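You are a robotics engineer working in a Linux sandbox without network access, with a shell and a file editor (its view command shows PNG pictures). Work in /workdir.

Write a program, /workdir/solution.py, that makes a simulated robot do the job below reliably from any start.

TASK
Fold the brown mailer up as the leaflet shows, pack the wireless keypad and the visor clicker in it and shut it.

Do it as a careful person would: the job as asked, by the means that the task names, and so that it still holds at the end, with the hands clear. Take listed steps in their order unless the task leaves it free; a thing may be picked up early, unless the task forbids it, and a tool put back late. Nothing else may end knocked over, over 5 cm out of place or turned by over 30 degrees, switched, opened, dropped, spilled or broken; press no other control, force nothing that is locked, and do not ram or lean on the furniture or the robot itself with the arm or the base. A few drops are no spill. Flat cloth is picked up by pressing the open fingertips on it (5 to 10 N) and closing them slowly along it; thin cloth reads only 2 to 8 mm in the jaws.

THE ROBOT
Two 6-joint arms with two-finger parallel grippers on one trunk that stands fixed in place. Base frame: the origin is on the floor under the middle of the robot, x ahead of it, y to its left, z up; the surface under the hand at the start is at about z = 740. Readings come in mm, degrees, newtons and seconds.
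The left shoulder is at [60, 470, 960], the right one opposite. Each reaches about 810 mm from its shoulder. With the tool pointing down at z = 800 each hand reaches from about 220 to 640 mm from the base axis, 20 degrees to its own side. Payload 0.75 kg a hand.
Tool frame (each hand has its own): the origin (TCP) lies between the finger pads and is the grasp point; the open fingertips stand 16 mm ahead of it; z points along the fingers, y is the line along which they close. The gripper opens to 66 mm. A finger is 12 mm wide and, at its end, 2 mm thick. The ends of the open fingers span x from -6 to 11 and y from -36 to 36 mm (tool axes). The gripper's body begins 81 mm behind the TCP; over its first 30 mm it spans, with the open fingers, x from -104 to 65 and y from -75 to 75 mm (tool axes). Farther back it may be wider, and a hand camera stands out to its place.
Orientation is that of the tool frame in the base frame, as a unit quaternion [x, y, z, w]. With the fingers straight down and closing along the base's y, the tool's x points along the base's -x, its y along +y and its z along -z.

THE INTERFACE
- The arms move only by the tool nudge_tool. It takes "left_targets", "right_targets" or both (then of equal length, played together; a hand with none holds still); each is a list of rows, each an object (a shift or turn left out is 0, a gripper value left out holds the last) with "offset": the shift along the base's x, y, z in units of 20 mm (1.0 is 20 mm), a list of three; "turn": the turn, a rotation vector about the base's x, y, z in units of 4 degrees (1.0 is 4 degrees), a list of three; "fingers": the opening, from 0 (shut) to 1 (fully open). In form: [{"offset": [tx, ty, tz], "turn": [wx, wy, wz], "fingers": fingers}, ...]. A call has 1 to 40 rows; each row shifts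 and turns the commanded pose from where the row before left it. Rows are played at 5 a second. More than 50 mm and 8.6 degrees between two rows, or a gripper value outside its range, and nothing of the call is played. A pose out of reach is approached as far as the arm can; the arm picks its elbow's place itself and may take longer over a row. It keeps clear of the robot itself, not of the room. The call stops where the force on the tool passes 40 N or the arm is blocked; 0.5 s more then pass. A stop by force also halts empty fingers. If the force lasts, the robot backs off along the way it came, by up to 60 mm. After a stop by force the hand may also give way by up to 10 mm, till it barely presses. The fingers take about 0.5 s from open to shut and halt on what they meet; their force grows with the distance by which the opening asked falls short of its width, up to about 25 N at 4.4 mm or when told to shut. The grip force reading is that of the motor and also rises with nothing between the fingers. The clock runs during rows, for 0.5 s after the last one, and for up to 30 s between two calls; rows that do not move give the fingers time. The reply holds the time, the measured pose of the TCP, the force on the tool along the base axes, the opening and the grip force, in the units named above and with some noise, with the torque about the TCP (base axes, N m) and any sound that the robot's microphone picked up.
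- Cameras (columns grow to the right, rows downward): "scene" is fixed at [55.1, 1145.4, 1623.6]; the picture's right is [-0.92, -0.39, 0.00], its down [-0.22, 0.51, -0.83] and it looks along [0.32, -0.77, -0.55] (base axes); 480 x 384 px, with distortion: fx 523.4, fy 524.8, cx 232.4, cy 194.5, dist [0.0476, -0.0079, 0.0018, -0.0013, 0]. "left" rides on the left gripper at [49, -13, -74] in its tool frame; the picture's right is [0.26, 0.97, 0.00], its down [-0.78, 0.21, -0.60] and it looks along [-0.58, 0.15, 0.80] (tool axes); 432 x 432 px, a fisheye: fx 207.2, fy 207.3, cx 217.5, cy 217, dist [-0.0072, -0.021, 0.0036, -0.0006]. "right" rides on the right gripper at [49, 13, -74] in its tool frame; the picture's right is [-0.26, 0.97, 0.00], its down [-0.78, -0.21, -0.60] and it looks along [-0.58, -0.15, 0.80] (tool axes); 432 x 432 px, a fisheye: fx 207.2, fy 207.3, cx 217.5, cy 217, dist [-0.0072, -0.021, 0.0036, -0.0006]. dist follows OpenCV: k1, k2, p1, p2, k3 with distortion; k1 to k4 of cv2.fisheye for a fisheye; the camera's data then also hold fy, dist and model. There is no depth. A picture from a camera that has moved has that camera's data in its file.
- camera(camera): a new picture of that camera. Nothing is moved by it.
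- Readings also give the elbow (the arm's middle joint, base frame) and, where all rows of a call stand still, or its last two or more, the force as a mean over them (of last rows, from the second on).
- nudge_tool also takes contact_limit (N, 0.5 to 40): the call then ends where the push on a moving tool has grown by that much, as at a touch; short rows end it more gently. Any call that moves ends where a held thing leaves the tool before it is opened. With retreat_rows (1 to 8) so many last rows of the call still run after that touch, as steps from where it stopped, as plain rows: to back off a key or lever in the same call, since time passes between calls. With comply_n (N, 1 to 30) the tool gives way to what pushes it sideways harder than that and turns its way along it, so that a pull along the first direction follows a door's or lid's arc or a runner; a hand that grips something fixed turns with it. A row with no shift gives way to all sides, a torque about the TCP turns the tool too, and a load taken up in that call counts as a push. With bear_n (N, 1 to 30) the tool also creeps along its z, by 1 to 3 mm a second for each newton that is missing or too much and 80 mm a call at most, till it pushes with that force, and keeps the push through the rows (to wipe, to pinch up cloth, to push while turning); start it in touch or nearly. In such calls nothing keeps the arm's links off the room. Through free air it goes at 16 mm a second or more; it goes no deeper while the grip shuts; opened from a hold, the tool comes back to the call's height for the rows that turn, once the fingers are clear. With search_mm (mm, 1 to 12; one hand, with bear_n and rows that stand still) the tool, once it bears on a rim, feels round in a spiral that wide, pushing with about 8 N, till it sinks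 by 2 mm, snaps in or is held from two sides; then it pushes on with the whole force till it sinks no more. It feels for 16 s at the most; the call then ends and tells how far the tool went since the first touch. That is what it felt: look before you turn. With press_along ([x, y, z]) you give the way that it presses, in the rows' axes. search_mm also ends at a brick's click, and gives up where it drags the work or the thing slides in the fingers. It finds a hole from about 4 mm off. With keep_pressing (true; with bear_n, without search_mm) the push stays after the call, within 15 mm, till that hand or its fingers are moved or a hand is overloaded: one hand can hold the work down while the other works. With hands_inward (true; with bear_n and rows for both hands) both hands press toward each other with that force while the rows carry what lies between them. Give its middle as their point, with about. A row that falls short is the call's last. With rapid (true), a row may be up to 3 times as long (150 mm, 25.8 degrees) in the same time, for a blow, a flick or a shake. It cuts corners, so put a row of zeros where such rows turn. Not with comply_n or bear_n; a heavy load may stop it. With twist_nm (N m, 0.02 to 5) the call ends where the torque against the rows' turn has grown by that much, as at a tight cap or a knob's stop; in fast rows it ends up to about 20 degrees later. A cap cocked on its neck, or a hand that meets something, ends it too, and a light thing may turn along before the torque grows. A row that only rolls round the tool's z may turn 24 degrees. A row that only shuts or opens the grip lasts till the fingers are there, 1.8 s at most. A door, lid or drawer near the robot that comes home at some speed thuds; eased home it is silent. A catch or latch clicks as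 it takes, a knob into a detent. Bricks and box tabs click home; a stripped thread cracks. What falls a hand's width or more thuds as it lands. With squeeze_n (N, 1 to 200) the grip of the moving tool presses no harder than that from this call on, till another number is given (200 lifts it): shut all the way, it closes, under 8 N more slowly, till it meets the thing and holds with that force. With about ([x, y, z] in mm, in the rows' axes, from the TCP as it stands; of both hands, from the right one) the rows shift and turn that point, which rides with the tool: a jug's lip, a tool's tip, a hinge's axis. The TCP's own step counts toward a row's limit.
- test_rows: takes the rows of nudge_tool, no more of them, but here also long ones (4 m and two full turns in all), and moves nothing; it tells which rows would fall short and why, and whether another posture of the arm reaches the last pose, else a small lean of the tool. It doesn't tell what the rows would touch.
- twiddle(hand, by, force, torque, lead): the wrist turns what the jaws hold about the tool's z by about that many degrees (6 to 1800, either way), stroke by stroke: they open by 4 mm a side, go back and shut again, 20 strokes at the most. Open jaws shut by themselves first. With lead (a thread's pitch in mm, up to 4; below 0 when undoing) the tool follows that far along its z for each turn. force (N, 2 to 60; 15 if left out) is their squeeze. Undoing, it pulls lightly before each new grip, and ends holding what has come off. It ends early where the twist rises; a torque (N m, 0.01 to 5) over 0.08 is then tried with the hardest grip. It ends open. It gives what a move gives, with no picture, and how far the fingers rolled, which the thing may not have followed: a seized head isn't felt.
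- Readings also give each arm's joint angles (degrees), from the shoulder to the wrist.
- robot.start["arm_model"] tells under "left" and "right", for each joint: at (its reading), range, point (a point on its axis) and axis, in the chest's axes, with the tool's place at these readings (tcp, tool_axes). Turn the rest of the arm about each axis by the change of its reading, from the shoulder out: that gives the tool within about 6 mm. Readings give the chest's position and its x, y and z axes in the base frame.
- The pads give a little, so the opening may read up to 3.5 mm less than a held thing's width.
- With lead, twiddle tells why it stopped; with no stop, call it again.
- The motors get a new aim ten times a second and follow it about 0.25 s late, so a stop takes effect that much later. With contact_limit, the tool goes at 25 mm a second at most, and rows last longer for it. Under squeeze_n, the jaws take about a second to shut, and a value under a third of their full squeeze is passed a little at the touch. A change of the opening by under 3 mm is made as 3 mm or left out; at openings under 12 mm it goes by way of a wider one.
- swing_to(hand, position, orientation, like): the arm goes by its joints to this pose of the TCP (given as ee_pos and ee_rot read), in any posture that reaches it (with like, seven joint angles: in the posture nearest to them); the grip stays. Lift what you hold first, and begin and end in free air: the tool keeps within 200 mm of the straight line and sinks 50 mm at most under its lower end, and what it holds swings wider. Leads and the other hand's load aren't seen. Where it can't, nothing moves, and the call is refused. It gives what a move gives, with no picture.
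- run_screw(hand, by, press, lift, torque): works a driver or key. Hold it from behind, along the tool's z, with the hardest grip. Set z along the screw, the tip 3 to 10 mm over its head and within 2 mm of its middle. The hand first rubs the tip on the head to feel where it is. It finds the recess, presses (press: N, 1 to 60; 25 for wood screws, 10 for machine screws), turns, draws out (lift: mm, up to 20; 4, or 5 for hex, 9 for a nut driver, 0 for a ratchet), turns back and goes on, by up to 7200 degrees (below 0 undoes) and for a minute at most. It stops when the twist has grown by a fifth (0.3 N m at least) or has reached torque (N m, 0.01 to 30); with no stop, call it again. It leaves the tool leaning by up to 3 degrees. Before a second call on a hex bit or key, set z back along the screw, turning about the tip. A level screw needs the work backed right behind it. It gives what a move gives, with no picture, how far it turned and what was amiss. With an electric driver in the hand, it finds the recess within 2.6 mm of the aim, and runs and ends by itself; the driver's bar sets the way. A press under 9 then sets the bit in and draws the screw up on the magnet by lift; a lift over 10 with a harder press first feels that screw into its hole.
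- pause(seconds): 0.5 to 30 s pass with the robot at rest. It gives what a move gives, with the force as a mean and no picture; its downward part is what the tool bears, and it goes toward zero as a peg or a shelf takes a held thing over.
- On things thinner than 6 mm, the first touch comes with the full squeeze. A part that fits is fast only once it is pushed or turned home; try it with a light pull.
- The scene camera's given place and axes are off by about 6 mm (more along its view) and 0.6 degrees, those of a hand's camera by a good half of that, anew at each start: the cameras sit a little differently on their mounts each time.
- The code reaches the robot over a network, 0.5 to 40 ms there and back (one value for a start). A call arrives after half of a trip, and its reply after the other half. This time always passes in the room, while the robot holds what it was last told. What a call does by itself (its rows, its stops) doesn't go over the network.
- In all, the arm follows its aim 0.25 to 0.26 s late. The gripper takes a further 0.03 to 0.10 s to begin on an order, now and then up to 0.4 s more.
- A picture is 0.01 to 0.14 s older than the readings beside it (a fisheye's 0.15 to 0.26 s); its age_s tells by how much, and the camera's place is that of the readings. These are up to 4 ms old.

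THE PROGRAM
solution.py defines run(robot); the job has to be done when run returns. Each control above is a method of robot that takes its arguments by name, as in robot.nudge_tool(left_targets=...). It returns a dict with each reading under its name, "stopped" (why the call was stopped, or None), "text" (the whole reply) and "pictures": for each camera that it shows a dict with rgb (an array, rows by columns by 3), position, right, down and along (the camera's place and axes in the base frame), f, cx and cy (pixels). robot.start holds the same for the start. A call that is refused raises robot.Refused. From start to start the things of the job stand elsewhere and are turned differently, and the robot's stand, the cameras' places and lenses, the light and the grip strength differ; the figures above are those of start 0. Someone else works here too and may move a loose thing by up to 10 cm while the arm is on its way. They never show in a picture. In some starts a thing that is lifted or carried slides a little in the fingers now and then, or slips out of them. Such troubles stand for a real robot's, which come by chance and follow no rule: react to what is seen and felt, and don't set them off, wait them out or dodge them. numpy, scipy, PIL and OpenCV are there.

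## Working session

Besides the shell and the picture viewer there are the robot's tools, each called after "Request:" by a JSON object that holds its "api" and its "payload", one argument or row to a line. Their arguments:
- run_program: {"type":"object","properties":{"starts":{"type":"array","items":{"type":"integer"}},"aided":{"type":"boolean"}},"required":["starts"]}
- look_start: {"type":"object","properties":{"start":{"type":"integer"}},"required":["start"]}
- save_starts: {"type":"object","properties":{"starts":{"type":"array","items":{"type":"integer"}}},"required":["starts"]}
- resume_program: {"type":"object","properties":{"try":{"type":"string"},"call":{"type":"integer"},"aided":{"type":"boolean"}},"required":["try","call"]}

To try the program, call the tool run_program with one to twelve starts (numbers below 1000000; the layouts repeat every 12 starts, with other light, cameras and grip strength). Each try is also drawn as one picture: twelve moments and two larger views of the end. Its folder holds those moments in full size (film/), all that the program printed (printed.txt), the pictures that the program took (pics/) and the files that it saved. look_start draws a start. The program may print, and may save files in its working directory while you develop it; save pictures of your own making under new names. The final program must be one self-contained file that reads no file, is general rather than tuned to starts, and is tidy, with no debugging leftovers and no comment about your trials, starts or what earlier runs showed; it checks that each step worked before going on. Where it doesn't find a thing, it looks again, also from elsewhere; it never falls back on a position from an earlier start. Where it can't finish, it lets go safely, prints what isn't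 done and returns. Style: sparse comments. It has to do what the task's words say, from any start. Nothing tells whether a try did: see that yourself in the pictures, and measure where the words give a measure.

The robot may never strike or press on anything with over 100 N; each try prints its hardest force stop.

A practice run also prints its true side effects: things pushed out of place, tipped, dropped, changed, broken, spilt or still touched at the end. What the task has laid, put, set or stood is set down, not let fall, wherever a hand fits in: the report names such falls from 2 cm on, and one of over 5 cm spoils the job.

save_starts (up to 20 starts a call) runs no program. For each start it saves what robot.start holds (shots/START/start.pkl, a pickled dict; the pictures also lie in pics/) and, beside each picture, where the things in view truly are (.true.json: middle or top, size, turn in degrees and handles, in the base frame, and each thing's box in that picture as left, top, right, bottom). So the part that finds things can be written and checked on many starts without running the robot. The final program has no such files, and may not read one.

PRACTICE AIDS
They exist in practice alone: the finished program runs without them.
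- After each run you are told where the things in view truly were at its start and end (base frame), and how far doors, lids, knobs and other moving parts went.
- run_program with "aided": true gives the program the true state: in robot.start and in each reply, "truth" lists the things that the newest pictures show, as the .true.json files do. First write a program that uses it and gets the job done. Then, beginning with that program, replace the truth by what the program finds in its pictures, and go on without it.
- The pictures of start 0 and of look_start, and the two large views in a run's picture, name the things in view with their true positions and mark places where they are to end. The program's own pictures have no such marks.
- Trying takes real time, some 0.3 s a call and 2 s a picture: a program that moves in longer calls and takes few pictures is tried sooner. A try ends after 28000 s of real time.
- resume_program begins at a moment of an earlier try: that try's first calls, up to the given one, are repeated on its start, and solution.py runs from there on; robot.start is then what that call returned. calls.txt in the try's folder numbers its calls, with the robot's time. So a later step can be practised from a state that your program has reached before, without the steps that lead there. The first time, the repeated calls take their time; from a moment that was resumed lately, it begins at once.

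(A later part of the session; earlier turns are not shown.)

Request:
{"api": "run_program", "payload": {
  "starts": [143,223,247,218,210,298,236,252,287,278,221,220],
  "aided": true
}}

```text
start 143: the program ran to its end; ended at 1857 s after 1044 calls; force stops 0; side effects: none; picture: runs/089_start143/film.png
truly, at the start (base frame, mm): brown mailer middle [240.0, 119.0, 741.0], turned -88.0 degrees; wireless keypad middle [450.0, -162.0, 749.0], turned 43.0 degrees; brown mailer inside top [244.0, 120.0, 743.0], turned -88.0 degrees; visor clicker middle [347.0, 335.0, 748.0], turned 41.0 degrees; brown mailer right back ear middle [330.0, 13.0, 741.0], turned to 0.0 degrees (shut 90.0, open 0.0); mailer leaflet middle [554.0, 415.0, 873.0], turned -90.0 degrees; brown mailer right lid wing middle [417.0, 27.0, 742.0], turned to 0.0 degrees (shut 90.0, open 0.0); brown mailer right wall top middle [246.0, -33.0, 742.0], turned to -0.0 degrees (shut 90.0, open 0.0); brown mailer right outer wall middle [245.0, 0.0, 742.0], turned to 0.0 degrees (shut 90.0, open 0.0); brown mailer right inner wall middle [247.0, -67.0, 742.0], turned to 0.0 degrees (shut 90.0, open 0.0); brown mailer back wall middle [327.0, 123.0, 741.0], turned to 0.0 degrees (shut 90.0, open 0.0); brown mailer left inner wall middle [233.0, 305.0, 742.0], turned to 0.0 degrees (shut 90.0, open 0.0); brown mailer lid middle [412.0, 126.0, 742.0], turned to 0.0 degrees (shut 90.0, open 0.0); brown mailer left back ear middle [321.0, 232.0, 742.0], turned to 0.0 degrees (shut 90.0, open 0.0); brown mailer left wall top middle [234.0, 272.0, 742.0], turned to -0.0 degrees (shut 90.0, open 0.0); brown mailer left lid wing middle [409.0, 225.0, 742.0], turned to 0.0 degrees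 (shut 90.0, open 0.0)
truly, at the end (base frame, mm): brown mailer left wall top middle [323.0, 44.0, 802.0], turned to 93.5 degrees (shut 90.0, open 0.0); brown mailer right wall top middle [324.0, -127.0, 802.0], turned to 93.3 degrees (shut 90.0, open 0.0); brown mailer left outer wall middle [323.0, 47.0, 772.0], turned to 89.6 degrees (shut 90.0, open 0.0); brown mailer right outer wall middle [324.0, -130.0, 772.0], turned to 89.6 degrees (shut 90.0, open 0.0); brown mailer left lid wing middle [324.0, 36.0, 778.0], turned to 89.3 degrees (shut 90.0, open 0.0); brown mailer right lid wing middle [325.0, -119.0, 778.0], turned to 89.4 degrees (shut 90.0, open 0.0); brown mailer left inner wall middle [323.0, 40.0, 772.0], turned to 85.8 degrees (shut 90.0, open 0.0); brown mailer right inner wall middle [324.0, -123.0, 772.0], turned to 86.0 degrees (shut 90.0, open 0.0); brown mailer lid middle [324.0, -41.0, 800.0], turned to 91.2 degrees (shut 90.0, open 0.0); brown mailer front wall middle [267.0, -42.0, 772.0], turned to 89.2 degrees (shut 90.0, open 0.0); mailer leaflet middle [554.0, 415.0, 873.0], turned -90.0 degrees
truly, parts that move: brown mailer right back ear turns from 90 (shut) to 0 (open) degrees: 0 at the start, -0.3 to 144.3 on the way, 89.5 at the end; brown mailer right lid wing turns from 90 (shut) to 0 (open) degrees: 0 at the start, -1.5 to 151.1 on the way, 89.4 at the end; brown mailer right wall top turns from 90 (shut) to 0 (open) degrees: -0 at the start, -0 to 98.7 on the way, 93.3 at the end; brown mailer right outer wall turns from 90 (shut) to 0 (open) degrees: 0 at the start, -0.1 to 90.5 on the way, 89.6 at the end; brown mailer right inner wall turns from 90 (shut) to 0 (open) degrees: 0 at the start, -0.7 to 99.5 on the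 way, 86 at the end; brown mailer back wall turns from 90 (shut) to 0 (open) degrees: 0 at the start, -0.1 to 130.7 on the way, 91.2 at the end; brown mailer left inner wall turns from 90 (shut) to 0 (open) degrees: 0 at the start, -0.1 to 111.6 on the way, 85.8 at the end; brown mailer lid turns from 90 (shut) to 0 (open) degrees: 0 at the start, -3.5 to 91.2 on the way, 91.2 at the end
done, t 1857 cpu 130 stops 2 retries 0

start 223: the program ran to its end; ended at 1789 s after 1027 calls; force stops 0; side effects: none; picture: runs/089_start223/film.png
truly, at the start (base frame, mm): brown mailer middle [315.0, 5.0, 741.0], turned -84.0 degrees; wireless keypad middle [530.0, -281.0, 749.0], turned -144.0 degrees; brown mailer inside top [319.0, 5.0, 743.0], turned -84.0 degrees; visor clicker middle [429.0, 254.0, 748.0], turned 108.0 degrees; brown mailer left back ear middle [389.0, 122.0, 741.0], turned to 0.0 degrees (shut 90.0, open 0.0); brown mailer left lid wing middle [477.0, 121.0, 741.0], turned to 0.0 degrees (shut 90.0, open 0.0); brown mailer left outer wall middle [303.0, 123.0, 741.0], turned to -0.0 degrees (shut 90.0, open 0.0); brown mailer left wall top middle [300.0, 157.0, 741.0], turned to 0.0 degrees (shut 90.0, open 0.0); brown mailer left inner wall middle [296.0, 190.0, 741.0], turned to 0.0 degrees (shut 90.0, open 0.0); brown mailer right inner wall middle [333.0, -181.0, 741.0], turned to 0.0 degrees (shut 90.0, open 0.0); brown mailer back wall middle [401.0, 13.0, 741.0], turned to -0.0 degrees (shut 90.0, open 0.0); brown mailer right wall top middle [330.0, -148.0, 741.0], turned to 0.0 degrees (shut 90.0, open 0.0); brown mailer right outer wall middle [327.0, -114.0, 741.0], turned to -0.0 degrees (shut 90.0, open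 0.0); brown mailer right back ear middle [411.0, -96.0, 741.0], turned to 0.0 degrees (shut 90.0, open 0.0); brown mailer lid middle [486.0, 22.0, 741.0], turned to -0.0 degrees (shut 90.0, open 0.0); brown mailer left front ear middle [219.0, 105.0, 741.0], turned to -0.0 degrees (shut 90.0, open 0.0)
truly, at the end (base frame, mm): brown mailer left wall top middle [337.0, 82.0, 802.0], turned to 93.3 degrees (shut 90.0, open 0.0); brown mailer right wall top middle [337.0, -89.0, 802.0], turned to 93.3 degrees (shut 90.0, open 0.0); brown mailer left outer wall middle [337.0, 85.0, 772.0], turned to 89.6 degrees (shut 90.0, open 0.0); brown mailer left lid wing middle [338.0, 74.0, 778.0], turned to 89.0 degrees (shut 90.0, open 0.0); brown mailer right outer wall middle [337.0, -92.0, 772.0], turned to 89.6 degrees (shut 90.0, open 0.0); brown mailer left inner wall middle [337.0, 78.0, 772.0], turned to 86.0 degrees (shut 90.0, open 0.0); brown mailer right lid wing middle [338.0, -81.0, 778.0], turned to 89.0 degrees (shut 90.0, open 0.0); brown mailer right inner wall middle [337.0, -85.0, 772.0], turned to 86.0 degrees (shut 90.0, open 0.0); brown mailer lid middle [338.0, -3.0, 800.0], turned to 91.4 degrees (shut 90.0, open 0.0); brown mailer front wall middle [280.0, -3.0, 772.0], turned to 89.3 degrees (shut 90.0, open 0.0); brown mailer back wall middle [393.0, -3.0, 772.0], turned to 91.1 degrees (shut 90.0, open 0.0); mailer leaflet middle [659.0, 360.0, 873.0], turned -89.0 degrees
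truly, parts that move: brown mailer left back ear turns from 90 (shut) to 0 (open) degrees: 0 at the start, -0.5 to 140.9 on the way, 89.5 at the end; brown mailer left lid wing turns from 90 (shut) to 0 (open) degrees: 0 at the start, 0 to 149.5 on the way, 89 at the end; brown mailer left outer wall turns from 90 (shut) to 0 (open) degrees: -0 at the start, -0.1 to 90.4 on the way, 89.6 at the end; brown mailer left wall top turns from 90 (shut) to 0 (open) degrees: 0 at the start, 0 to 99.4 on the way, 93.3 at the end; brown mailer left inner wall turns from 90 (shut) to 0 (open) degrees: 0 at the start, -0.1 to 109.5 on the way, 86 at the end; brown mailer right inner wall turns from 90 (shut) to 0 (open) degrees: 0 at the start, 0 to 109.5 on the way, 86 at the end; brown mailer back wall turns from 90 (shut) to 0 (open) degrees: -0 at the start, -0 to 132.8 on the way, 91.1 at the end; brown mailer right wall top turns from 90 (shut) to 0 (open) degrees: 0 at the start, 0 to 99.1 on the way, 93.3 at the end
done, t 1789 cpu 120 stops 1 retries 0

start 247: the program ran to its end; ended at 1823 s after 1076 calls; force stops 0; side effects: none; picture: runs/089_start247/film.png
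truly, at the start (base frame, mm): brown mailer middle [315.0, 5.0, 741.0], turned -84.0 degrees; wireless keypad middle [530.0, -281.0, 749.0], turned -144.0 degrees; brown mailer inside top [319.0, 5.0, 743.0], turned -84.0 degrees; visor clicker middle [429.0, 254.0, 748.0], turned 108.0 degrees; brown mailer left outer wall middle [303.0, 123.0, 741.0], turned to -0.0 degrees (shut 90.0, open 0.0); brown mailer left wall top middle [300.0, 157.0, 741.0], turned to 0.0 degrees (shut 90.0, open 0.0); brown mailer left back ear middle [389.0, 122.0, 741.0], turned to 0.0 degrees (shut 90.0, open 0.0); brown mailer left inner wall middle [296.0, 190.0, 741.0], turned to 0.0 degrees (shut 90.0, open 0.0); brown mailer left front ear middle [219.0, 105.0, 741.0], turned to -0.0 degrees (shut 90.0, open 0.0); brown mailer back wall middle [401.0, 13.0, 741.0], turned to -0.0 degrees (shut 90.0, open 0.0); brown mailer left lid wing middle [477.0, 121.0, 741.0], turned to 0.0 degrees (shut 90.0, open 0.0); brown mailer front wall middle [228.0, -4.0, 741.0], turned to 0.0 degrees (shut 90.0, open 0.0); brown mailer lid middle [486.0, 22.0, 741.0], turned to -0.0 degrees (shut 90.0, open 0.0); brown mailer right back ear middle [411.0, -96.0, 741.0], turned to 0.0 degrees (shut 90.0, open 0.0); brown mailer right outer wall middle [327.0, -114.0, 741.0], turned to -0.0 degrees (shut 90.0, open 0.0); brown mailer tuck flap middle [568.0, 30.0, 741.0], turned to -0.0 degrees (shut 90.0, open 0.0)
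truly, at the end (base frame, mm): brown mailer left wall top middle [341.0, 81.0, 802.0], turned to 92.9 degrees (shut 90.0, open 0.0); brown mailer right wall top middle [340.0, -90.0, 802.0], turned to 92.7 degrees (shut 90.0, open 0.0); brown mailer left outer wall middle [341.0, 84.0, 772.0], turned to 89.6 degrees (shut 90.0, open 0.0); brown mailer left lid wing middle [341.0, 73.0, 778.0], turned to 89.0 degrees (shut 90.0, open 0.0); brown mailer left inner wall middle [341.0, 77.0, 772.0], turned to 86.4 degrees (shut 90.0, open 0.0); brown mailer right outer wall middle [340.0, -93.0, 772.0], turned to 89.6 degrees (shut 90.0, open 0.0); brown mailer right lid wing middle [341.0, -82.0, 778.0], turned to 89.2 degrees (shut 90.0, open 0.0); brown mailer right inner wall middle [340.0, -86.0, 772.0], turned to 86.6 degrees (shut 90.0, open 0.0); brown mailer lid middle [341.0, -4.0, 800.0], turned to 91.2 degrees (shut 90.0, open 0.0); brown mailer front wall middle [284.0, -4.0, 772.0], turned to 89.2 degrees (shut 90.0, open 0.0); mailer leaflet middle [659.0, 360.0, 873.0], turned -89.0 degrees
truly, parts that move: brown mailer left outer wall turns from 90 (shut) to 0 (open) degrees: -0 at the start, -0.1 to 90.4 on the way, 89.6 at the end; brown mailer left wall top turns from 90 (shut) to 0 (open) degrees: 0 at the start, 0 to 99.6 on the way, 92.9 at the end; brown mailer left back ear turns from 90 (shut) to 0 (open) degrees: 0 at the start, -0.1 to 139.9 on the way, 89.5 at the end; brown mailer left inner wall turns from 90 (shut) to 0 (open) degrees: 0 at the start, -0.1 to 105.9 on the way, 86.4 at the end; brown mailer left front ear turns from 90 (shut) to 0 (open) degrees: -0 at the start, -75 to 142.2 on the way, 89.5 at the end; brown mailer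 back wall turns from 90 (shut) to 0 (open) degrees: -0 at the start, -0 to 133.5 on the way, 91.2 at the end; brown mailer left lid wing turns from 90 (shut) to 0 (open) degrees: 0 at the start, 0 to 148.8 on the way, 89 at the end; brown mailer front wall turns from 90 (shut) to 0 (open) degrees: 0 at the start, 0 to 160 on the way, 89.2 at the end
done, t 1822 cpu 125 stops 2 retries 0

start 218: the program ran to its end; ended at 1998 s after 1196 calls; force stops 0; side effects: none; picture: runs/089_start218/film.png
truly, at the start (base frame, mm): brown mailer middle [429.0, -14.0, 741.0], turned -140.0 degrees; wireless keypad middle [366.0, -286.0, 749.0], turned -157.0 degrees; brown mailer inside top [431.0, -17.0, 743.0], turned -140.0 degrees; visor clicker middle [714.0, 194.0, 748.0], turned -56.0 degrees; brown mailer right wall top middle [311.0, -112.0, 741.0], turned to 0.0 degrees (shut 90.0, open 0.0); brown mailer right inner wall middle [286.0, -133.0, 741.0], turned to 0.0 degrees (shut 90.0, open 0.0); brown mailer right outer wall middle [337.0, -90.0, 741.0], turned to -0.0 degrees (shut 90.0, open 0.0); brown mailer right back ear middle [399.0, -150.0, 741.0], turned to 0.0 degrees (shut 90.0, open 0.0); brown mailer right front ear middle [289.0, -19.0, 741.0], turned to -0.0 degrees (shut 90.0, open 0.0); brown mailer right lid wing middle [463.0, -211.0, 741.0], turned to 0.0 degrees (shut 90.0, open 0.0); brown mailer back wall middle [485.0, -81.0, 741.0], turned to -0.0 degrees (shut 90.0, open 0.0); brown mailer front wall middle [373.0, 53.0, 741.0], turned to 0.0 degrees (shut 90.0, open 0.0); brown mailer lid middle [539.0, -146.0, 741.0], turned to -0.0 degrees (shut 90.0, open 0.0); brown mailer left back ear middle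 [568.0, -9.0, 741.0], turned to 0.0 degrees (shut 90.0, open 0.0); brown mailer tuck flap middle [592.0, -209.0, 741.0], turned to -0.0 degrees (shut 90.0, open 0.0); brown mailer left outer wall middle [520.0, 62.0, 741.0], turned to -0.0 degrees (shut 90.0, open 0.0)
truly, at the end (base frame, mm): brown mailer left wall top middle [386.0, 43.0, 802.0], turned to 93.1 degrees (shut 90.0, open 0.0); brown mailer right wall top middle [392.0, -128.0, 802.0], turned to 92.9 degrees (shut 90.0, open 0.0); brown mailer left outer wall middle [386.0, 46.0, 772.0], turned to 89.6 degrees (shut 90.0, open 0.0); brown mailer left lid wing middle [387.0, 34.0, 778.0], turned to 90.0 degrees (shut 90.0, open 0.0); brown mailer left inner wall middle [386.0, 39.0, 772.0], turned to 86.2 degrees (shut 90.0, open 0.0); brown mailer right outer wall middle [393.0, -131.0, 772.0], turned to 89.6 degrees (shut 90.0, open 0.0); brown mailer right lid wing middle [393.0, -120.0, 778.0], turned to 89.0 degrees (shut 90.0, open 0.0); brown mailer right inner wall middle [392.0, -124.0, 772.0], turned to 86.5 degrees (shut 90.0, open 0.0); brown mailer lid middle [389.0, -42.0, 800.0], turned to 91.2 degrees (shut 90.0, open 0.0); brown mailer front wall middle [332.0, -45.0, 772.0], turned to 89.2 degrees (shut 90.0, open 0.0); brown mailer back wall middle [445.0, -40.0, 772.0], turned to 91.2 degrees (shut 90.0, open 0.0)
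truly, parts that move: brown mailer right wall top turns from 90 (shut) to 0 (open) degrees: 0 at the start, 0 to 98.3 on the way, 92.9 at the end; brown mailer right inner wall turns from 90 (shut) to 0 (open) degrees: 0 at the start, -0.1 to 110.8 on the way, 86.5 at the end; brown mailer right outer wall turns from 90 (shut) to 0 (open) degrees: -0 at the start, -0.3 to 90.4 on the way, 89.6 at the end; brown mailer right back ear turns from 90 (shut) to 0 (open) degrees: 0 at the start, 0 to 143.9 on the way, 89.5 at the end; brown mailer right front ear turns from 90 (shut) to 0 (open) degrees: -0 at the start, -73.6 to 144.6 on the way, 89.5 at the end; brown mailer right lid wing turns from 90 (shut) to 0 (open) degrees: 0 at the start, -4 to 148.3 on the way, 89 at the end; brown mailer back wall turns from 90 (shut) to 0 (open) degrees: -0 at the start, -0 to 128.8 on the way, 91.2 at the end; brown mailer front wall turns from 90 (shut) to 0 (open) degrees: 0 at the start, 0 to 159.6 on the way, 89.2 at the end
done, t 1998 cpu 121 stops 6 retries 0

start 210: the program ran to its end; ended at 1819 s after 1098 calls; force stops 0; side effects: none; picture: runs/089_start210/film.png
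truly, at the start (base frame, mm): brown mailer middle [331.0, 96.0, 741.0], turned -111.0 degrees; wireless keypad middle [470.0, -185.0, 749.0], turned 13.0 degrees; brown mailer inside top [334.0, 94.0, 743.0], turned -111.0 degrees; visor clicker middle [436.0, 369.0, 748.0], turned 82.0 degrees; brown mailer right back ear middle [371.0, -38.0, 741.0], turned to 0.0 degrees (shut 90.0, open 0.0); brown mailer right outer wall middle [288.0, -15.0, 741.0], turned to -0.0 degrees (shut 90.0, open 0.0); brown mailer right wall top middle [275.0, -47.0, 741.0], turned to 0.0 degrees (shut 90.0, open 0.0); brown mailer left inner wall middle [398.0, 269.0, 741.0], turned to 0.0 degrees (shut 90.0, open 0.0); brown mailer right inner wall middle [263.0, -78.0, 741.0], turned to 0.0 degrees (shut 90.0, open 0.0); brown mailer back wall middle [412.0, 64.0, 741.0], turned to -0.0 degrees (shut 90.0, open 0.0); brown mailer left wall top middle [386.0, 238.0, 741.0], turned to 0.0 degrees (shut 90.0, open 0.0); brown mailer right lid wing middle [456.0, -60.0, 741.0], turned to 0.0 degrees (shut 90.0, open 0.0); brown mailer left outer wall middle [374.0, 207.0, 741.0], turned to -0.0 degrees (shut 90.0, open 0.0); brown mailer right front ear middle [211.0, 24.0, 741.0], turned to -0.0 degrees (shut 90.0, open 0.0); brown mailer left back ear middle [450.0, 167.0, 741.0], turned to 0.0 degrees (shut 90.0, open 0.0); brown mailer lid middle [492.0, 33.0, 741.0], turned to -0.0 degrees (shut 90.0, open 0.0)
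truly, at the end (base frame, mm): brown mailer right wall top middle [325.0, -94.0, 802.0], turned to 93.1 degrees (shut 90.0, open 0.0); brown mailer left wall top middle [330.0, 77.0, 802.0], turned to 94.6 degrees (shut 90.0, open 0.0); brown mailer right outer wall middle [325.0, -97.0, 772.0], turned to 89.6 degrees (shut 90.0, open 0.0); brown mailer left outer wall middle [330.0, 80.0, 772.0], turned to 89.6 degrees (shut 90.0, open 0.0); brown mailer right lid wing middle [326.0, -86.0, 778.0], turned to 89.0 degrees (shut 90.0, open 0.0); brown mailer right inner wall middle [325.0, -90.0, 772.0], turned to 86.2 degrees (shut 90.0, open 0.0); brown mailer left lid wing middle [330.0, 69.0, 778.0], turned to 89.0 degrees (shut 90.0, open 0.0); brown mailer left inner wall middle [330.0, 73.0, 772.0], turned to 84.7 degrees (shut 90.0, open 0.0); brown mailer lid middle [328.0, -8.0, 800.0], turned to 91.4 degrees (shut 90.0, open 0.0); brown mailer front wall middle [270.0, -7.0, 772.0], turned to 89.3 degrees (shut 90.0, open 0.0); brown mailer tuck flap middle [274.0, -7.0, 771.0], turned to 88.2 degrees (shut 90.0, open 0.0); brown mailer back wall middle [383.0, -10.0, 772.0], turned to 91.1 degrees (shut 90.0, open 0.0); mailer leaflet middle [654.0, 465.0, 873.0], turned -90.0 degrees
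truly, parts that move: brown mailer right back ear turns from 90 (shut) to 0 (open) degrees: 0 at the start, -0.2 to 139.6 on the way, 89.5 at the end; brown mailer right outer wall turns from 90 (shut) to 0 (open) degrees: -0 at the start, -0.7 to 90.4 on the way, 89.6 at the end; brown mailer right wall top turns from 90 (shut) to 0 (open) degrees: 0 at the start, 0 to 98.4 on the way, 93.1 at the end; brown mailer left inner wall turns from 90 (shut) to 0 (open) degrees: 0 at the start, -0.1 to 100.5 on the way, 84.7 at the end; brown mailer right inner wall turns from 90 (shut) to 0 (open) degrees: 0 at the start, 0 to 110.8 on the way, 86.2 at the end; brown mailer back wall turns from 90 (shut) to 0 (open) degrees: -0 at the start, -0 to 132.4 on the way, 91.1 at the end; brown mailer left wall top turns from 90 (shut) to 0 (open) degrees: 0 at the start, 0 to 99.4 on the way, 94.6 at the end; brown mailer right lid wing turns from 90 (shut) to 0 (open) degrees: 0 at the start, -7.6 to 146.8 on the way, 89 at the end
done, t 1819 cpu 111 stops 5 retries 0

start 298: the program ran to its end; ended at 1836 s after 1109 calls; force stops 0; side effects: wj mailer is still touched; picture: runs/089_start298/film.png
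truly, at the start (base frame, mm): brown mailer middle [442.0, -7.0, 741.0], turned -145.0 degrees; wireless keypad middle [355.0, -295.0, 749.0], turned -79.0 degrees; brown mailer inside top [444.0, -11.0, 743.0], turned -145.0 degrees; visor clicker middle [677.0, 215.0, 748.0], turned -93.0 degrees; brown mailer right back ear middle [402.0, -141.0, 741.0], turned to 0.0 degrees (shut 90.0, open 0.0); brown mailer right lid wing middle [461.0, -206.0, 741.0], turned to 0.0 degrees (shut 90.0, open 0.0); brown mailer right inner wall middle [290.0, -115.0, 741.0], turned to 0.0 degrees (shut 90.0, open 0.0); brown mailer right wall top middle [317.0, -96.0, 741.0], turned to 0.0 degrees (shut 90.0, open 0.0); brown mailer right outer wall middle [345.0, -77.0, 741.0], turned to -0.0 degrees (shut 90.0, open 0.0); brown mailer back wall middle [492.0, -78.0, 741.0], turned to -0.0 degrees (shut 90.0, open 0.0); brown mailer lid middle [542.0, -148.0, 741.0], turned to -0.0 degrees (shut 90.0, open 0.0); brown mailer right front ear middle [303.0, -1.0, 741.0], turned to -0.0 degrees (shut 90.0, open 0.0); brown mailer tuck flap middle [589.0, -214.0, 741.0], turned to -0.0 degrees (shut 90.0, open 0.0); brown mailer front wall middle [392.0, 63.0, 741.0], turned to 0.0 degrees (shut 90.0, open 0.0); brown mailer left lid wing middle [623.0, -91.0, 741.0], turned to 0.0 degrees (shut 90.0, open 0.0); brown mailer left back ear middle [581.0, -13.0, 741.0], turned to 0.0 degrees (shut 90.0, open 0.0)
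truly, at the end (base frame, mm): brown mailer middle [412.0, 30.0, 741.0], turned -93.0 degrees; wireless keypad middle [347.0, -308.0, 749.0], turned 61.0 degrees; brown mailer inside top [416.0, 30.0, 743.0], turned -93.0 degrees; visor clicker middle [677.0, 215.0, 748.0], turned -93.0 degrees; brown mailer front wall middle [351.0, 33.0, 771.0], turned to 81.8 degrees (shut 90.0, open 0.0); brown mailer left front ear middle [379.0, 125.0, 774.0], turned to 70.9 degrees (shut 90.0, open 0.0); brown mailer back wall middle [478.0, 28.0, 771.0], turned to 71.2 degrees (shut 90.0, open 0.0); brown mailer left back ear middle [460.0, 123.0, 776.0], turned to 66.7 degrees (shut 90.0, open 0.0); brown mailer left outer wall middle [417.0, 149.0, 741.0], turned to 0.0 degrees (shut 90.0, open 0.0); brown mailer right front ear middle [370.0, -62.0, 774.0], turned to 69.3 degrees (shut 90.0, open 0.0); brown mailer left wall top middle [418.0, 183.0, 742.0], turned to 0.4 degrees (shut 90.0, open 0.0); brown mailer right back ear middle [450.0, -60.0, 777.0], turned to 82.4 degrees (shut 90.0, open 0.0); brown mailer right outer wall middle [406.0, -87.0, 751.0], turned to 17.7 degrees (shut 90.0, open 0.0); brown mailer lid middle [506.0, 26.0, 851.0], turned to -0.3 degrees (shut 90.0, open 0.0); brown mailer left inner wall middle [420.0, 216.0, 742.0], turned to 0.5 degrees (shut 90.0, open 0.0); brown mailer left lid wing middle [510.0, 126.0, 852.0], turned to -0.0 degrees (shut 90.0, open 0.0)
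truly, parts that move: brown mailer right back ear turns from 90 (shut) to 0 (open) degrees: 0 at the start, 0 to 140.5 on the way, 82.4 at the end; brown mailer right lid wing turns from 90 (shut) to 0 (open) degrees: 0 at the start, -8 to 0.3 on the way, -0.6 at the end; brown mailer right inner wall turns from 90 (shut) to 0 (open) degrees: 0 at the start, -0.1 to 121.1 on the way, 63.2 at the end; brown mailer right wall top turns from 90 (shut) to 0 (open) degrees: 0 at the start, 0 to 71.8 on the way, 23.8 at the end; brown mailer right outer wall turns from 90 (shut) to 0 (open) degrees: -0 at the start, -0.1 to 90.6 on the way, 17.7 at the end; brown mailer back wall turns from 90 (shut) to 0 (open) degrees: -0 at the start, -0 to 133.8 on the way, 71.2 at the end; brown mailer lid turns from 90 (shut) to 0 (open) degrees: -0 at the start, -3.9 to -0 on the way, -0.3 at the end; brown mailer right front ear turns from 90 (shut) to 0 (open) degrees: -0 at the start, -72.3 to 148.7 on the way, 69.3 at the end
FAILED step 6 roll the right side wall in at call 1109 t 1835

start 236: the program ran to its end; ended at 1726 s after 1011 calls; force stops 0; side effects: none; picture: runs/089_start236/film.png
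truly, at the start (base frame, mm): brown mailer middle [326.0, 230.0, 741.0], turned -111.0 degrees; wireless keypad middle [424.0, -112.0, 749.0], turned -139.0 degrees; brown mailer inside top [330.0, 228.0, 743.0], turned -111.0 degrees; visor clicker middle [478.0, 490.0, 748.0], turned -10.0 degrees; brown mailer right inner wall middle [260.0, 56.0, 741.0], turned to 0.0 degrees (shut 90.0, open 0.0); brown mailer right wall top middle [272.0, 87.0, 741.0], turned to 0.0 degrees (shut 90.0, open 0.0); brown mailer right outer wall middle [284.0, 118.0, 741.0], turned to -0.0 degrees (shut 90.0, open 0.0); brown mailer right back ear middle [367.0, 96.0, 741.0], turned to 0.0 degrees (shut 90.0, open 0.0); brown mailer left inner wall middle [393.0, 404.0, 741.0], turned to 0.0 degrees (shut 90.0, open 0.0); brown mailer left wall top middle [381.0, 372.0, 741.0], turned to 0.0 degrees (shut 90.0, open 0.0); brown mailer left outer wall middle [369.0, 341.0, 741.0], turned to -0.0 degrees (shut 90.0, open 0.0); brown mailer right front ear middle [207.0, 158.0, 741.0], turned to -0.0 degrees (shut 90.0, open 0.0); brown mailer left front ear middle [286.0, 363.0, 741.0], turned to -0.0 degrees (shut 90.0, open 0.0); brown mailer right lid wing middle [453.0, 75.0, 741.0], turned to 0.0 degrees (shut 90.0, open 0.0); brown mailer left back ear middle [446.0, 302.0, 741.0], turned to 0.0 degrees (shut 90.0, open 0.0); brown mailer back wall middle [408.0, 199.0, 741.0], turned to -0.0 degrees (shut 90.0, open 0.0)
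truly, at the end (base frame, mm): brown mailer left wall top middle [340.0, 79.0, 802.0], turned to 92.8 degrees (shut 90.0, open 0.0); brown mailer right wall top middle [339.0, -91.0, 802.0], turned to 92.6 degrees (shut 90.0, open 0.0); brown mailer left outer wall middle [340.0, 82.0, 772.0], turned to 89.6 degrees (shut 90.0, open 0.0); brown mailer left lid wing middle [340.0, 71.0, 778.0], turned to 89.1 degrees (shut 90.0, open 0.0); brown mailer right outer wall middle [339.0, -95.0, 772.0], turned to 89.6 degrees (shut 90.0, open 0.0); brown mailer left inner wall middle [340.0, 75.0, 772.0], turned to 86.5 degrees (shut 90.0, open 0.0); brown mailer right lid wing middle [340.0, -84.0, 778.0], turned to 89.0 degrees (shut 90.0, open 0.0); brown mailer right inner wall middle [339.0, -88.0, 772.0], turned to 86.7 degrees (shut 90.0, open 0.0); brown mailer lid middle [340.0, -6.0, 800.0], turned to 91.2 degrees (shut 90.0, open 0.0); brown mailer front wall middle [282.0, -6.0, 772.0], turned to 89.2 degrees (shut 90.0, open 0.0)
truly, parts that move: brown mailer right inner wall turns from 90 (shut) to 0 (open) degrees: 0 at the start, -0.1 to 110.2 on the way, 86.7 at the end; brown mailer right wall top turns from 90 (shut) to 0 (open) degrees: 0 at the start, -1.7 to 95.8 on the way, 92.6 at the end; brown mailer right outer wall turns from 90 (shut) to 0 (open) degrees: -0 at the start, -0.3 to 90.4 on the way, 89.6 at the end; brown mailer right back ear turns from 90 (shut) to 0 (open) degrees: 0 at the start, -0.3 to 139.3 on the way, 89.5 at the end; brown mailer left inner wall turns from 90 (shut) to 0 (open) degrees: 0 at the start, -0.1 to 106.8 on the way, 86.5 at the end; brown mailer left wall top turns from 90 (shut) to 0 (open) degrees: 0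 at the start, 0 to 99.5 on the way, 92.8 at the end; brown mailer left outer wall turns from 90 (shut) to 0 (open) degrees: -0 at the start, -0.1 to 90.4 on the way, 89.6 at the end; brown mailer right front ear turns from 90 (shut) to 0 (open) degrees: -0 at the start, -74.3 to 150.1 on the way, 89.5 at the end
done, t 1726 cpu 106 stops 1 retries 0

start 252: the program ran to its end; ended at 1991 s after 1186 calls; force stops 1, the hardest at 40 N; side effects: none; picture: runs/089_start252/film.png
truly, at the start (base frame, mm): brown mailer middle [348.0, 23.0, 741.0], turned -118.0 degrees; wireless keypad middle [548.0, -341.0, 749.0], turned 74.0 degrees; brown mailer inside top [352.0, 21.0, 743.0], turned -118.0 degrees; visor clicker middle [425.0, 338.0, 748.0], turned -137.0 degrees; brown mailer right back ear middle [372.0, -114.0, 741.0], turned to 0.0 degrees (shut 90.0, open 0.0); brown mailer right lid wing middle [454.0, -146.0, 741.0], turned to 0.0 degrees (shut 90.0, open 0.0); brown mailer right wall top middle [276.0, -112.0, 741.0], turned to 0.0 degrees (shut 90.0, open 0.0); brown mailer right outer wall middle [292.0, -82.0, 741.0], turned to -0.0 degrees (shut 90.0, open 0.0); brown mailer right inner wall middle [261.0, -141.0, 741.0], turned to 0.0 degrees (shut 90.0, open 0.0); brown mailer back wall middle [425.0, -18.0, 741.0], turned to -0.0 degrees (shut 90.0, open 0.0); brown mailer lid middle [500.0, -58.0, 741.0], turned to -0.0 degrees (shut 90.0, open 0.0); brown mailer left front ear middle [324.0, 161.0, 741.0], turned to -0.0 degrees (shut 90.0, open 0.0); brown mailer tuck flap middle [572.0, -96.0, 741.0], turned to -0.0 degrees (shut 90.0, open 0.0); brown mailer right front ear middle [221.0, -34.0, 741.0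], turned to -0.0 degrees (shut 90.0, open 0.0); brown mailer left outer wall middle [404.0, 128.0, 741.0], turned to -0.0 degrees (shut 90.0, open 0.0); brown mailer front wall middle [272.0, 64.0, 741.0], turned to 0.0 degrees (shut 90.0, open 0.0)
truly, at the end (base frame, mm): brown mailer left wall top middle [337.0, 81.0, 802.0], turned to 93.6 degrees (shut 90.0, open 0.0); brown mailer right wall top middle [338.0, -90.0, 802.0], turned to 93.0 degrees (shut 90.0, open 0.0); brown mailer left outer wall middle [337.0, 84.0, 772.0], turned to 89.6 degrees (shut 90.0, open 0.0); brown mailer left lid wing middle [338.0, 73.0, 778.0], turned to 89.0 degrees (shut 90.0, open 0.0); brown mailer left inner wall middle [337.0, 77.0, 772.0], turned to 85.7 degrees (shut 90.0, open 0.0); brown mailer right outer wall middle [338.0, -93.0, 772.0], turned to 89.6 degrees (shut 90.0, open 0.0); brown mailer right lid wing middle [339.0, -82.0, 778.0], turned to 89.0 degrees (shut 90.0, open 0.0); brown mailer right inner wall middle [338.0, -86.0, 772.0], turned to 86.3 degrees (shut 90.0, open 0.0); brown mailer lid middle [338.0, -4.0, 800.0], turned to 91.3 degrees (shut 90.0, open 0.0); brown mailer front wall middle [281.0, -5.0, 772.0], turned to 89.3 degrees (shut 90.0, open 0.0); mailer leaflet middle [654.0, 365.0, 873.0], turned -90.0 degrees
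truly, parts that move: brown mailer right back ear turns from 90 (shut) to 0 (open) degrees: 0 at the start, 0 to 140.9 on the way, 89.5 at the end; brown mailer right lid wing turns from 90 (shut) to 0 (open) degrees: 0 at the start, -4.5 to 149.2 on the way, 89 at the end; brown mailer right wall top turns from 90 (shut) to 0 (open) degrees: 0 at the start, 0 to 99 on the way, 93 at the end; brown mailer right outer wall turns from 90 (shut) to 0 (open) degrees: -0 at the start, -0.4 to 90.4 on the way, 89.6 at the end; brown mailer right inner wall turns from 90 (shut) to 0 (open) degrees: 0 at the start, -0.1 to 107.1 on the way, 86.3 at the end; brown mailer back wall turns from 90 (shut) to 0 (open) degrees: -0 at the start, -0 to 128.4 on the way, 91.1 at the end; brown mailer lid turns from 90 (shut) to 0 (open) degrees: -0 at the start, -3.6 to 91.4 on the way, 91.3 at the end; brown mailer left front ear turns from 90 (shut) to 0 (open) degrees: -0 at the start, -75.5 to 143.4 on the way, 89.5 at the end
done, t 1991 cpu 128 stops 4 retries 1

start 287: the program ran to its end; ended at 1829 s after 1039 calls; force stops 1, the hardest at 40 N; side effects: none; picture: runs/089_start287/film.png
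truly, at the start (base frame, mm): brown mailer middle [240.0, 119.0, 741.0], turned -88.0 degrees; wireless keypad middle [450.0, -162.0, 749.0], turned 43.0 degrees; brown mailer inside top [244.0, 119.0, 743.0], turned -88.0 degrees; visor clicker middle [347.0, 335.0, 748.0], turned 41.0 degrees; brown mailer right back ear middle [330.0, 13.0, 741.0], turned to 0.0 degrees (shut 90.0, open 0.0); brown mailer right lid wing middle [417.0, 27.0, 742.0], turned to 0.0 degrees (shut 90.0, open 0.0); brown mailer right outer wall middle [245.0, 0.0, 742.0], turned to 0.0 degrees (shut 90.0, open 0.0); brown mailer right wall top middle [246.0, -33.0, 742.0], turned to -0.0 degrees (shut 90.0, open 0.0); brown mailer back wall middle [327.0, 123.0, 741.0], turned to 0.0 degrees (shut 90.0, open 0.0); brown mailer right inner wall middle [247.0, -67.0, 742.0], turned to 0.0 degrees (shut 90.0, open 0.0); brown mailer lid middle [412.0, 126.0, 742.0], turned to 0.0 degrees (shut 90.0, open 0.0); mailer leaflet middle [554.0, 415.0, 873.0], turned -90.0 degrees; brown mailer tuck flap middle [494.0, 129.0, 742.0], turned to -0.0 degrees (shut 90.0, open 0.0); brown mailer right front ear middle [159.0, 6.0, 742.0], turned to 0.0 degrees (shut 90.0, open 0.0); brown mailer left lid wing middle [409.0, 225.0, 742.0], turned to 0.0 degrees (shut 90.0, open 0.0); brown mailer front wall middle [153.0, 116.0, 741.0], turned to -0.0 degrees (shut 90.0, open 0.0)
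truly, at the end (base frame, mm): brown mailer right wall top middle [324.0, -125.0, 802.0], turned to 92.4 degrees (shut 90.0, open 0.0); brown mailer left wall top middle [321.0, 45.0, 802.0], turned to 92.8 degrees (shut 90.0, open 0.0); brown mailer right outer wall middle [324.0, -129.0, 772.0], turned to 89.6 degrees (shut 90.0, open 0.0); brown mailer left outer wall middle [321.0, 49.0, 772.0], turned to 89.6 degrees (shut 90.0, open 0.0); brown mailer right lid wing middle [325.0, -117.0, 778.0], turned to 90.3 degrees (shut 90.0, open 0.0); brown mailer left lid wing middle [322.0, 37.0, 778.0], turned to 89.0 degrees (shut 90.0, open 0.0); brown mailer right inner wall middle [324.0, -121.0, 772.0], turned to 87.0 degrees (shut 90.0, open 0.0); brown mailer left inner wall middle [321.0, 41.0, 772.0], turned to 86.5 degrees (shut 90.0, open 0.0); brown mailer lid middle [323.0, -40.0, 800.0], turned to 91.5 degrees (shut 90.0, open 0.0); brown mailer front wall middle [266.0, -41.0, 772.0], turned to 89.4 degrees (shut 90.0, open 0.0); mailer leaflet middle [554.0, 415.0, 873.0], turned -90.0 degrees
truly, parts that move: brown mailer right back ear turns from 90 (shut) to 0 (open) degrees: 0 at the start, -0.2 to 144.8 on the way, 89.5 at the end; brown mailer right lid wing turns from 90 (shut) to 0 (open) degrees: 0 at the start, -6.4 to 152.5 on the way, 90.3 at the end; brown mailer right outer wall turns from 90 (shut) to 0 (open) degrees: 0 at the start, -0.1 to 90.5 on the way, 89.6 at the end; brown mailer right wall top turns from 90 (shut) to 0 (open) degrees: -0 at the start, -0 to 99.1 on the way, 92.4 at the end; brown mailer back wall turns from 90 (shut) to 0 (open) degrees: 0 at the start, 0 to 132.6 on the way, 90.9 at the end; brown mailer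 right inner wall turns from 90 (shut) to 0 (open) degrees: 0 at the start, 0 to 108.7 on the way, 87 at the end; brown mailer lid turns from 90 (shut) to 0 (open) degrees: 0 at the start, -3.6 to 91.5 on the way, 91.5 at the end; brown mailer tuck flap turns from 90 (shut) to 0 (open) degrees: -0 at the start, -0 to 116.7 on the way, 88.1 at the end
done, t 1829 cpu 124 stops 4 retries 1

start 278: the program ran to its end; ended at 1910 s after 1148 calls; force stops 0; side effects: none; picture: runs/089_start278/film.png
truly, at the start (base frame, mm): brown mailer middle [429.0, -14.0, 741.0], turned -140.0 degrees; wireless keypad middle [366.0, -286.0, 749.0], turned -157.0 degrees; brown mailer inside top [431.0, -17.0, 743.0], turned -140.0 degrees; visor clicker middle [715.0, 193.0, 748.0], turned -56.0 degrees; brown mailer right lid wing middle [463.0, -211.0, 741.0], turned to 0.0 degrees (shut 90.0, open 0.0); brown mailer right back ear middle [399.0, -150.0, 741.0], turned to 0.0 degrees (shut 90.0, open 0.0); brown mailer right inner wall middle [286.0, -133.0, 741.0], turned to 0.0 degrees (shut 90.0, open 0.0); brown mailer right wall top middle [311.0, -112.0, 741.0], turned to 0.0 degrees (shut 90.0, open 0.0); brown mailer right outer wall middle [337.0, -90.0, 741.0], turned to -0.0 degrees (shut 90.0, open 0.0); brown mailer lid middle [539.0, -146.0, 741.0], turned to -0.0 degrees (shut 90.0, open 0.0); brown mailer back wall middle [485.0, -81.0, 741.0], turned to -0.0 degrees (shut 90.0, open 0.0); brown mailer tuck flap middle [592.0, -209.0, 741.0], turned to -0.0 degrees (shut 90.0, open 0.0); brown mailer right front ear middle [289.0, -19.0, 741.0], turned to -0.0 degrees (shut 90.0, open 0.0); brown mailer left lid wing middle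 [616.0, -83.0, 741.0], turned to 0.0 degrees (shut 90.0, open 0.0); brown mailer front wall middle [373.0, 53.0, 741.0], turned to 0.0 degrees (shut 90.0, open 0.0); brown mailer left back ear middle [568.0, -9.0, 741.0], turned to 0.0 degrees (shut 90.0, open 0.0)
truly, at the end (base frame, mm): brown mailer left wall top middle [382.0, 44.0, 802.0], turned to 93.0 degrees (shut 90.0, open 0.0); brown mailer right wall top middle [387.0, -127.0, 802.0], turned to 92.5 degrees (shut 90.0, open 0.0); brown mailer left outer wall middle [382.0, 47.0, 772.0], turned to 89.6 degrees (shut 90.0, open 0.0); brown mailer right outer wall middle [387.0, -130.0, 772.0], turned to 89.6 degrees (shut 90.0, open 0.0); brown mailer left lid wing middle [383.0, 36.0, 778.0], turned to 89.0 degrees (shut 90.0, open 0.0); brown mailer right lid wing middle [387.0, -119.0, 778.0], turned to 89.0 degrees (shut 90.0, open 0.0); brown mailer left inner wall middle [382.0, 40.0, 772.0], turned to 86.3 degrees (shut 90.0, open 0.0); brown mailer right inner wall middle [386.0, -123.0, 772.0], turned to 86.8 degrees (shut 90.0, open 0.0); brown mailer lid middle [385.0, -41.0, 800.0], turned to 91.3 degrees (shut 90.0, open 0.0); brown mailer front wall middle [328.0, -43.0, 772.0], turned to 89.3 degrees (shut 90.0, open 0.0)
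truly, parts that move: brown mailer right lid wing turns from 90 (shut) to 0 (open) degrees: 0 at the start, -7 to 146 on the way, 89 at the end; brown mailer right back ear turns from 90 (shut) to 0 (open) degrees: 0 at the start, -0.1 to 141.4 on the way, 89.5 at the end; brown mailer right inner wall turns from 90 (shut) to 0 (open) degrees: 0 at the start, -0.1 to 111.6 on the way, 86.8 at the end; brown mailer right wall top turns from 90 (shut) to 0 (open) degrees: 0 at the start, -1.5 to 95.1 on the way, 92.5 at the end; brown mailer right outer wall turns from 90 (shut) to 0 (open) degrees: -0 at the start, -0.1 to 90.4 on the way, 89.6 at the end; brown mailer lid turns from 90 (shut) to 0 (open) degrees: -0 at the start, -3.3 to 91.3 on the way, 91.3 at the end; brown mailer back wall turns from 90 (shut) to 0 (open) degrees: -0 at the start, -0 to 133.7 on the way, 91.1 at the end; brown mailer tuck flap turns from 90 (shut) to 0 (open) degrees: -0 at the start, -1.6 to 116.5 on the way, 88.3 at the end
done, t 1910 cpu 120 stops 2 retries 0

start 221: the program ran to its end; ended at 1736 s after 1011 calls; force stops 0; side effects: none; picture: runs/089_start221/film.png
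truly, at the start (base frame, mm): brown mailer middle [357.0, 73.0, 741.0], turned -106.0 degrees; wireless keypad middle [471.0, -181.0, 749.0], turned -104.0 degrees; brown mailer inside top [360.0, 72.0, 743.0], turned -106.0 degrees; visor clicker middle [456.0, 426.0, 748.0], turned -152.0 degrees; brown mailer left wall top middle [398.0, 220.0, 741.0], turned to 0.0 degrees (shut 90.0, open 0.0); brown mailer left front ear middle [304.0, 202.0, 741.0], turned to -0.0 degrees (shut 90.0, open 0.0); brown mailer left outer wall middle [389.0, 188.0, 741.0], turned to -0.0 degrees (shut 90.0, open 0.0); brown mailer left inner wall middle [407.0, 252.0, 741.0], turned to 0.0 degrees (shut 90.0, open 0.0); brown mailer right outer wall middle [324.0, -41.0, 741.0], turned to -0.0 degrees (shut 90.0, open 0.0); brown mailer right wall top middle [315.0, -74.0, 741.0], turned to 0.0 degrees (shut 90.0, open 0.0); brown mailer right front ear middle [244.0, -9.0, 741.0], turned to -0.0 degrees (shut 90.0, open 0.0); brown mailer right inner wall middle [306.0, -106.0, 741.0], turned to 0.0 degrees (shut 90.0, open 0.0); brown mailer left back ear middle [469.0, 156.0, 741.0], turned to 0.0 degrees (shut 90.0, open 0.0); brown mailer front wall middle [273.0, 97.0, 741.0], turned to 0.0 degrees (shut 90.0, open 0.0); brown mailer right back ear middle [409.0, -56.0, 741.0], turned to 0.0 degrees (shut 90.0, open 0.0); brown mailer back wall middle [440.0, 50.0, 741.0], turned to -0.0 degrees (shut 90.0, open 0.0)
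truly, at the end (base frame, mm): brown mailer left wall top middle [343.0, 79.0, 802.0], turned to 94.5 degrees (shut 90.0, open 0.0); brown mailer right wall top middle [340.0, -91.0, 802.0], turned to 92.2 degrees (shut 90.0, open 0.0); brown mailer left outer wall middle [344.0, 83.0, 772.0], turned to 89.6 degrees (shut 90.0, open 0.0); brown mailer left lid wing middle [344.0, 71.0, 778.0], turned to 89.0 degrees (shut 90.0, open 0.0); brown mailer left inner wall middle [343.0, 75.0, 772.0], turned to 84.8 degrees (shut 90.0, open 0.0); brown mailer right outer wall middle [340.0, -94.0, 772.0], turned to 89.6 degrees (shut 90.0, open 0.0); brown mailer right lid wing middle [341.0, -83.0, 778.0], turned to 89.0 degrees (shut 90.0, open 0.0); brown mailer right inner wall middle [340.0, -87.0, 772.0], turned to 87.1 degrees (shut 90.0, open 0.0); brown mailer lid middle [342.0, -6.0, 800.0], turned to 91.4 degrees (shut 90.0, open 0.0); brown mailer front wall middle [285.0, -5.0, 772.0], turned to 89.3 degrees (shut 90.0, open 0.0); brown mailer back wall middle [398.0, -7.0, 772.0], turned to 91.1 degrees (shut 90.0, open 0.0); mailer leaflet middle [654.0, 465.0, 873.0], turned -90.0 degrees
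truly, parts that move: brown mailer left wall top turns from 90 (shut) to 0 (open) degrees: 0 at the start, 0 to 99.5 on the way, 94.5 at the end; brown mailer left front ear turns from 90 (shut) to 0 (open) degrees: -0 at the start, -73.5 to 140.8 on the way, 89.5 at the end; brown mailer left outer wall turns from 90 (shut) to 0 (open) degrees: -0 at the start, -0.1 to 90.4 on the way, 89.6 at the end; brown mailer left inner wall turns from 90 (shut) to 0 (open) degrees: 0 at the start, -0.1 to 99.7 on the way, 84.8 at the end; brown mailer right outer wall turns from 90 (shut) to 0 (open) degrees: -0 at the start, -0.1 to 90.4 on the way, 89.6 at the end; brown mailer right wall top turns from 90 (shut) to 0 (open) degrees: 0 at the start, 0 to 98 on the way, 92.2 at the end; brown mailer right front ear turns from 90 (shut) to 0 (open) degrees: -0 at the start, -73.5 to 148.1 on the way, 89.5 at the end; brown mailer right inner wall turns from 90 (shut) to 0 (open) degrees: 0 at the start, -0.1 to 107.5 on the way, 87.1 at the end
done, t 1736 cpu 109 stops 1 retries 0

start 220: the program ran to its end; ended at 1850 s after 1092 calls; force stops 0; side effects: none; picture: runs/089_start220/film.png
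truly, at the start (base frame, mm): brown mailer middle [313.0, 128.0, 741.0], turned -108.0 degrees; wireless keypad middle [417.0, -181.0, 749.0], turned 27.0 degrees; brown mailer inside top [316.0, 127.0, 743.0], turned -108.0 degrees; visor clicker middle [473.0, 342.0, 748.0], turned -16.0 degrees; brown mailer right back ear middle [360.0, -3.0, 741.0], turned to 0.0 degrees (shut 90.0, open 0.0); brown mailer left wall top middle [360.0, 274.0, 741.0], turned to 0.0 degrees (shut 90.0, open 0.0); brown mailer right wall top middle [265.0, -17.0, 741.0], turned to 0.0 degrees (shut 90.0, open 0.0); brown mailer left inner wall middle [371.0, 305.0, 741.0], turned to 0.0 degrees (shut 90.0, open 0.0); brown mailer left outer wall middle [350.0, 241.0, 741.0], turned to -0.0 degrees (shut 90.0, open 0.0); brown mailer right outer wall middle [275.0, 15.0, 741.0], turned to -0.0 degrees (shut 90.0, open 0.0); brown mailer right inner wall middle [254.0, -48.0, 741.0], turned to 0.0 degrees (shut 90.0, open 0.0); brown mailer right lid wing middle [446.0, -20.0, 741.0], turned to 0.0 degrees (shut 90.0, open 0.0); brown mailer left front ear middle [266.0, 260.0, 741.0], turned to -0.0 degrees (shut 90.0, open 0.0); brown mailer left back ear middle [428.0, 206.0, 741.0], turned to 0.0 degrees (shut 90.0, open 0.0); brown mailer back wall middle [395.0, 101.0, 741.0], turned to -0.0 degrees (shut 90.0, open 0.0); brown mailer lid middle [477.0, 75.0, 741.0], turned to -0.0 degrees (shut 90.0, open 0.0)
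truly, at the end (base frame, mm): brown mailer left wall top middle [328.0, 82.0, 802.0], turned to 93.0 degrees (shut 90.0, open 0.0); brown mailer right wall top middle [332.0, -88.0, 802.0], turned to 92.8 degrees (shut 90.0, open 0.0); brown mailer left outer wall middle [328.0, 86.0, 772.0], turned to 89.6 degrees (shut 90.0, open 0.0); brown mailer right outer wall middle [332.0, -91.0, 772.0], turned to 89.6 degrees (shut 90.0, open 0.0); brown mailer left lid wing middle [328.0, 74.0, 778.0], turned to 89.0 degrees (shut 90.0, open 0.0); brown mailer left inner wall middle [328.0, 78.0, 772.0], turned to 86.3 degrees (shut 90.0, open 0.0); brown mailer right lid wing middle [332.0, -80.0, 778.0], turned to 89.0 degrees (shut 90.0, open 0.0); brown mailer right inner wall middle [332.0, -84.0, 772.0], turned to 86.6 degrees (shut 90.0, open 0.0); brown mailer lid middle [330.0, -3.0, 800.0], turned to 91.2 degrees (shut 90.0, open 0.0); brown mailer front wall middle [273.0, -4.0, 772.0], turned to 89.2 degrees (shut 90.0, open 0.0); brown mailer back wall middle [386.0, -2.0, 772.0], turned to 91.2 degrees (shut 90.0, open 0.0)
truly, parts that move: brown mailer right back ear turns from 90 (shut) to 0 (open) degrees: 0 at the start, -0.2 to 142.5 on the way, 89.5 at the end; brown mailer left wall top turns from 90 (shut) to 0 (open) degrees: 0 at the start, 0 to 99.1 on the way, 93 at the end; brown mailer right wall top turns from 90 (shut) to 0 (open) degrees: 0 at the start, 0 to 98.6 on the way, 92.8 at the end; brown mailer left inner wall turns from 90 (shut) to 0 (open) degrees: 0 at the start, -0.1 to 106.1 on the way, 86.3 at the end; brown mailer left outer wall turns from 90 (shut) to 0 (open) degrees: -0 at the start, -0.1 to 90.4 on the way, 89.6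 at the end; brown mailer right outer wall turns from 90 (shut) to 0 (open) degrees: -0 at the start, -0.8 to 90.4 on the way, 89.6 at the end; brown mailer right inner wall turns from 90 (shut) to 0 (open) degrees: 0 at the start, -0.1 to 110 on the way, 86.6 at the end; brown mailer right lid wing turns from 90 (shut) to 0 (open) degrees: 0 at the start, -5.9 to 146.3 on the way, 89 at the end
done, t 1850 cpu 115 stops 2 retries 0
```

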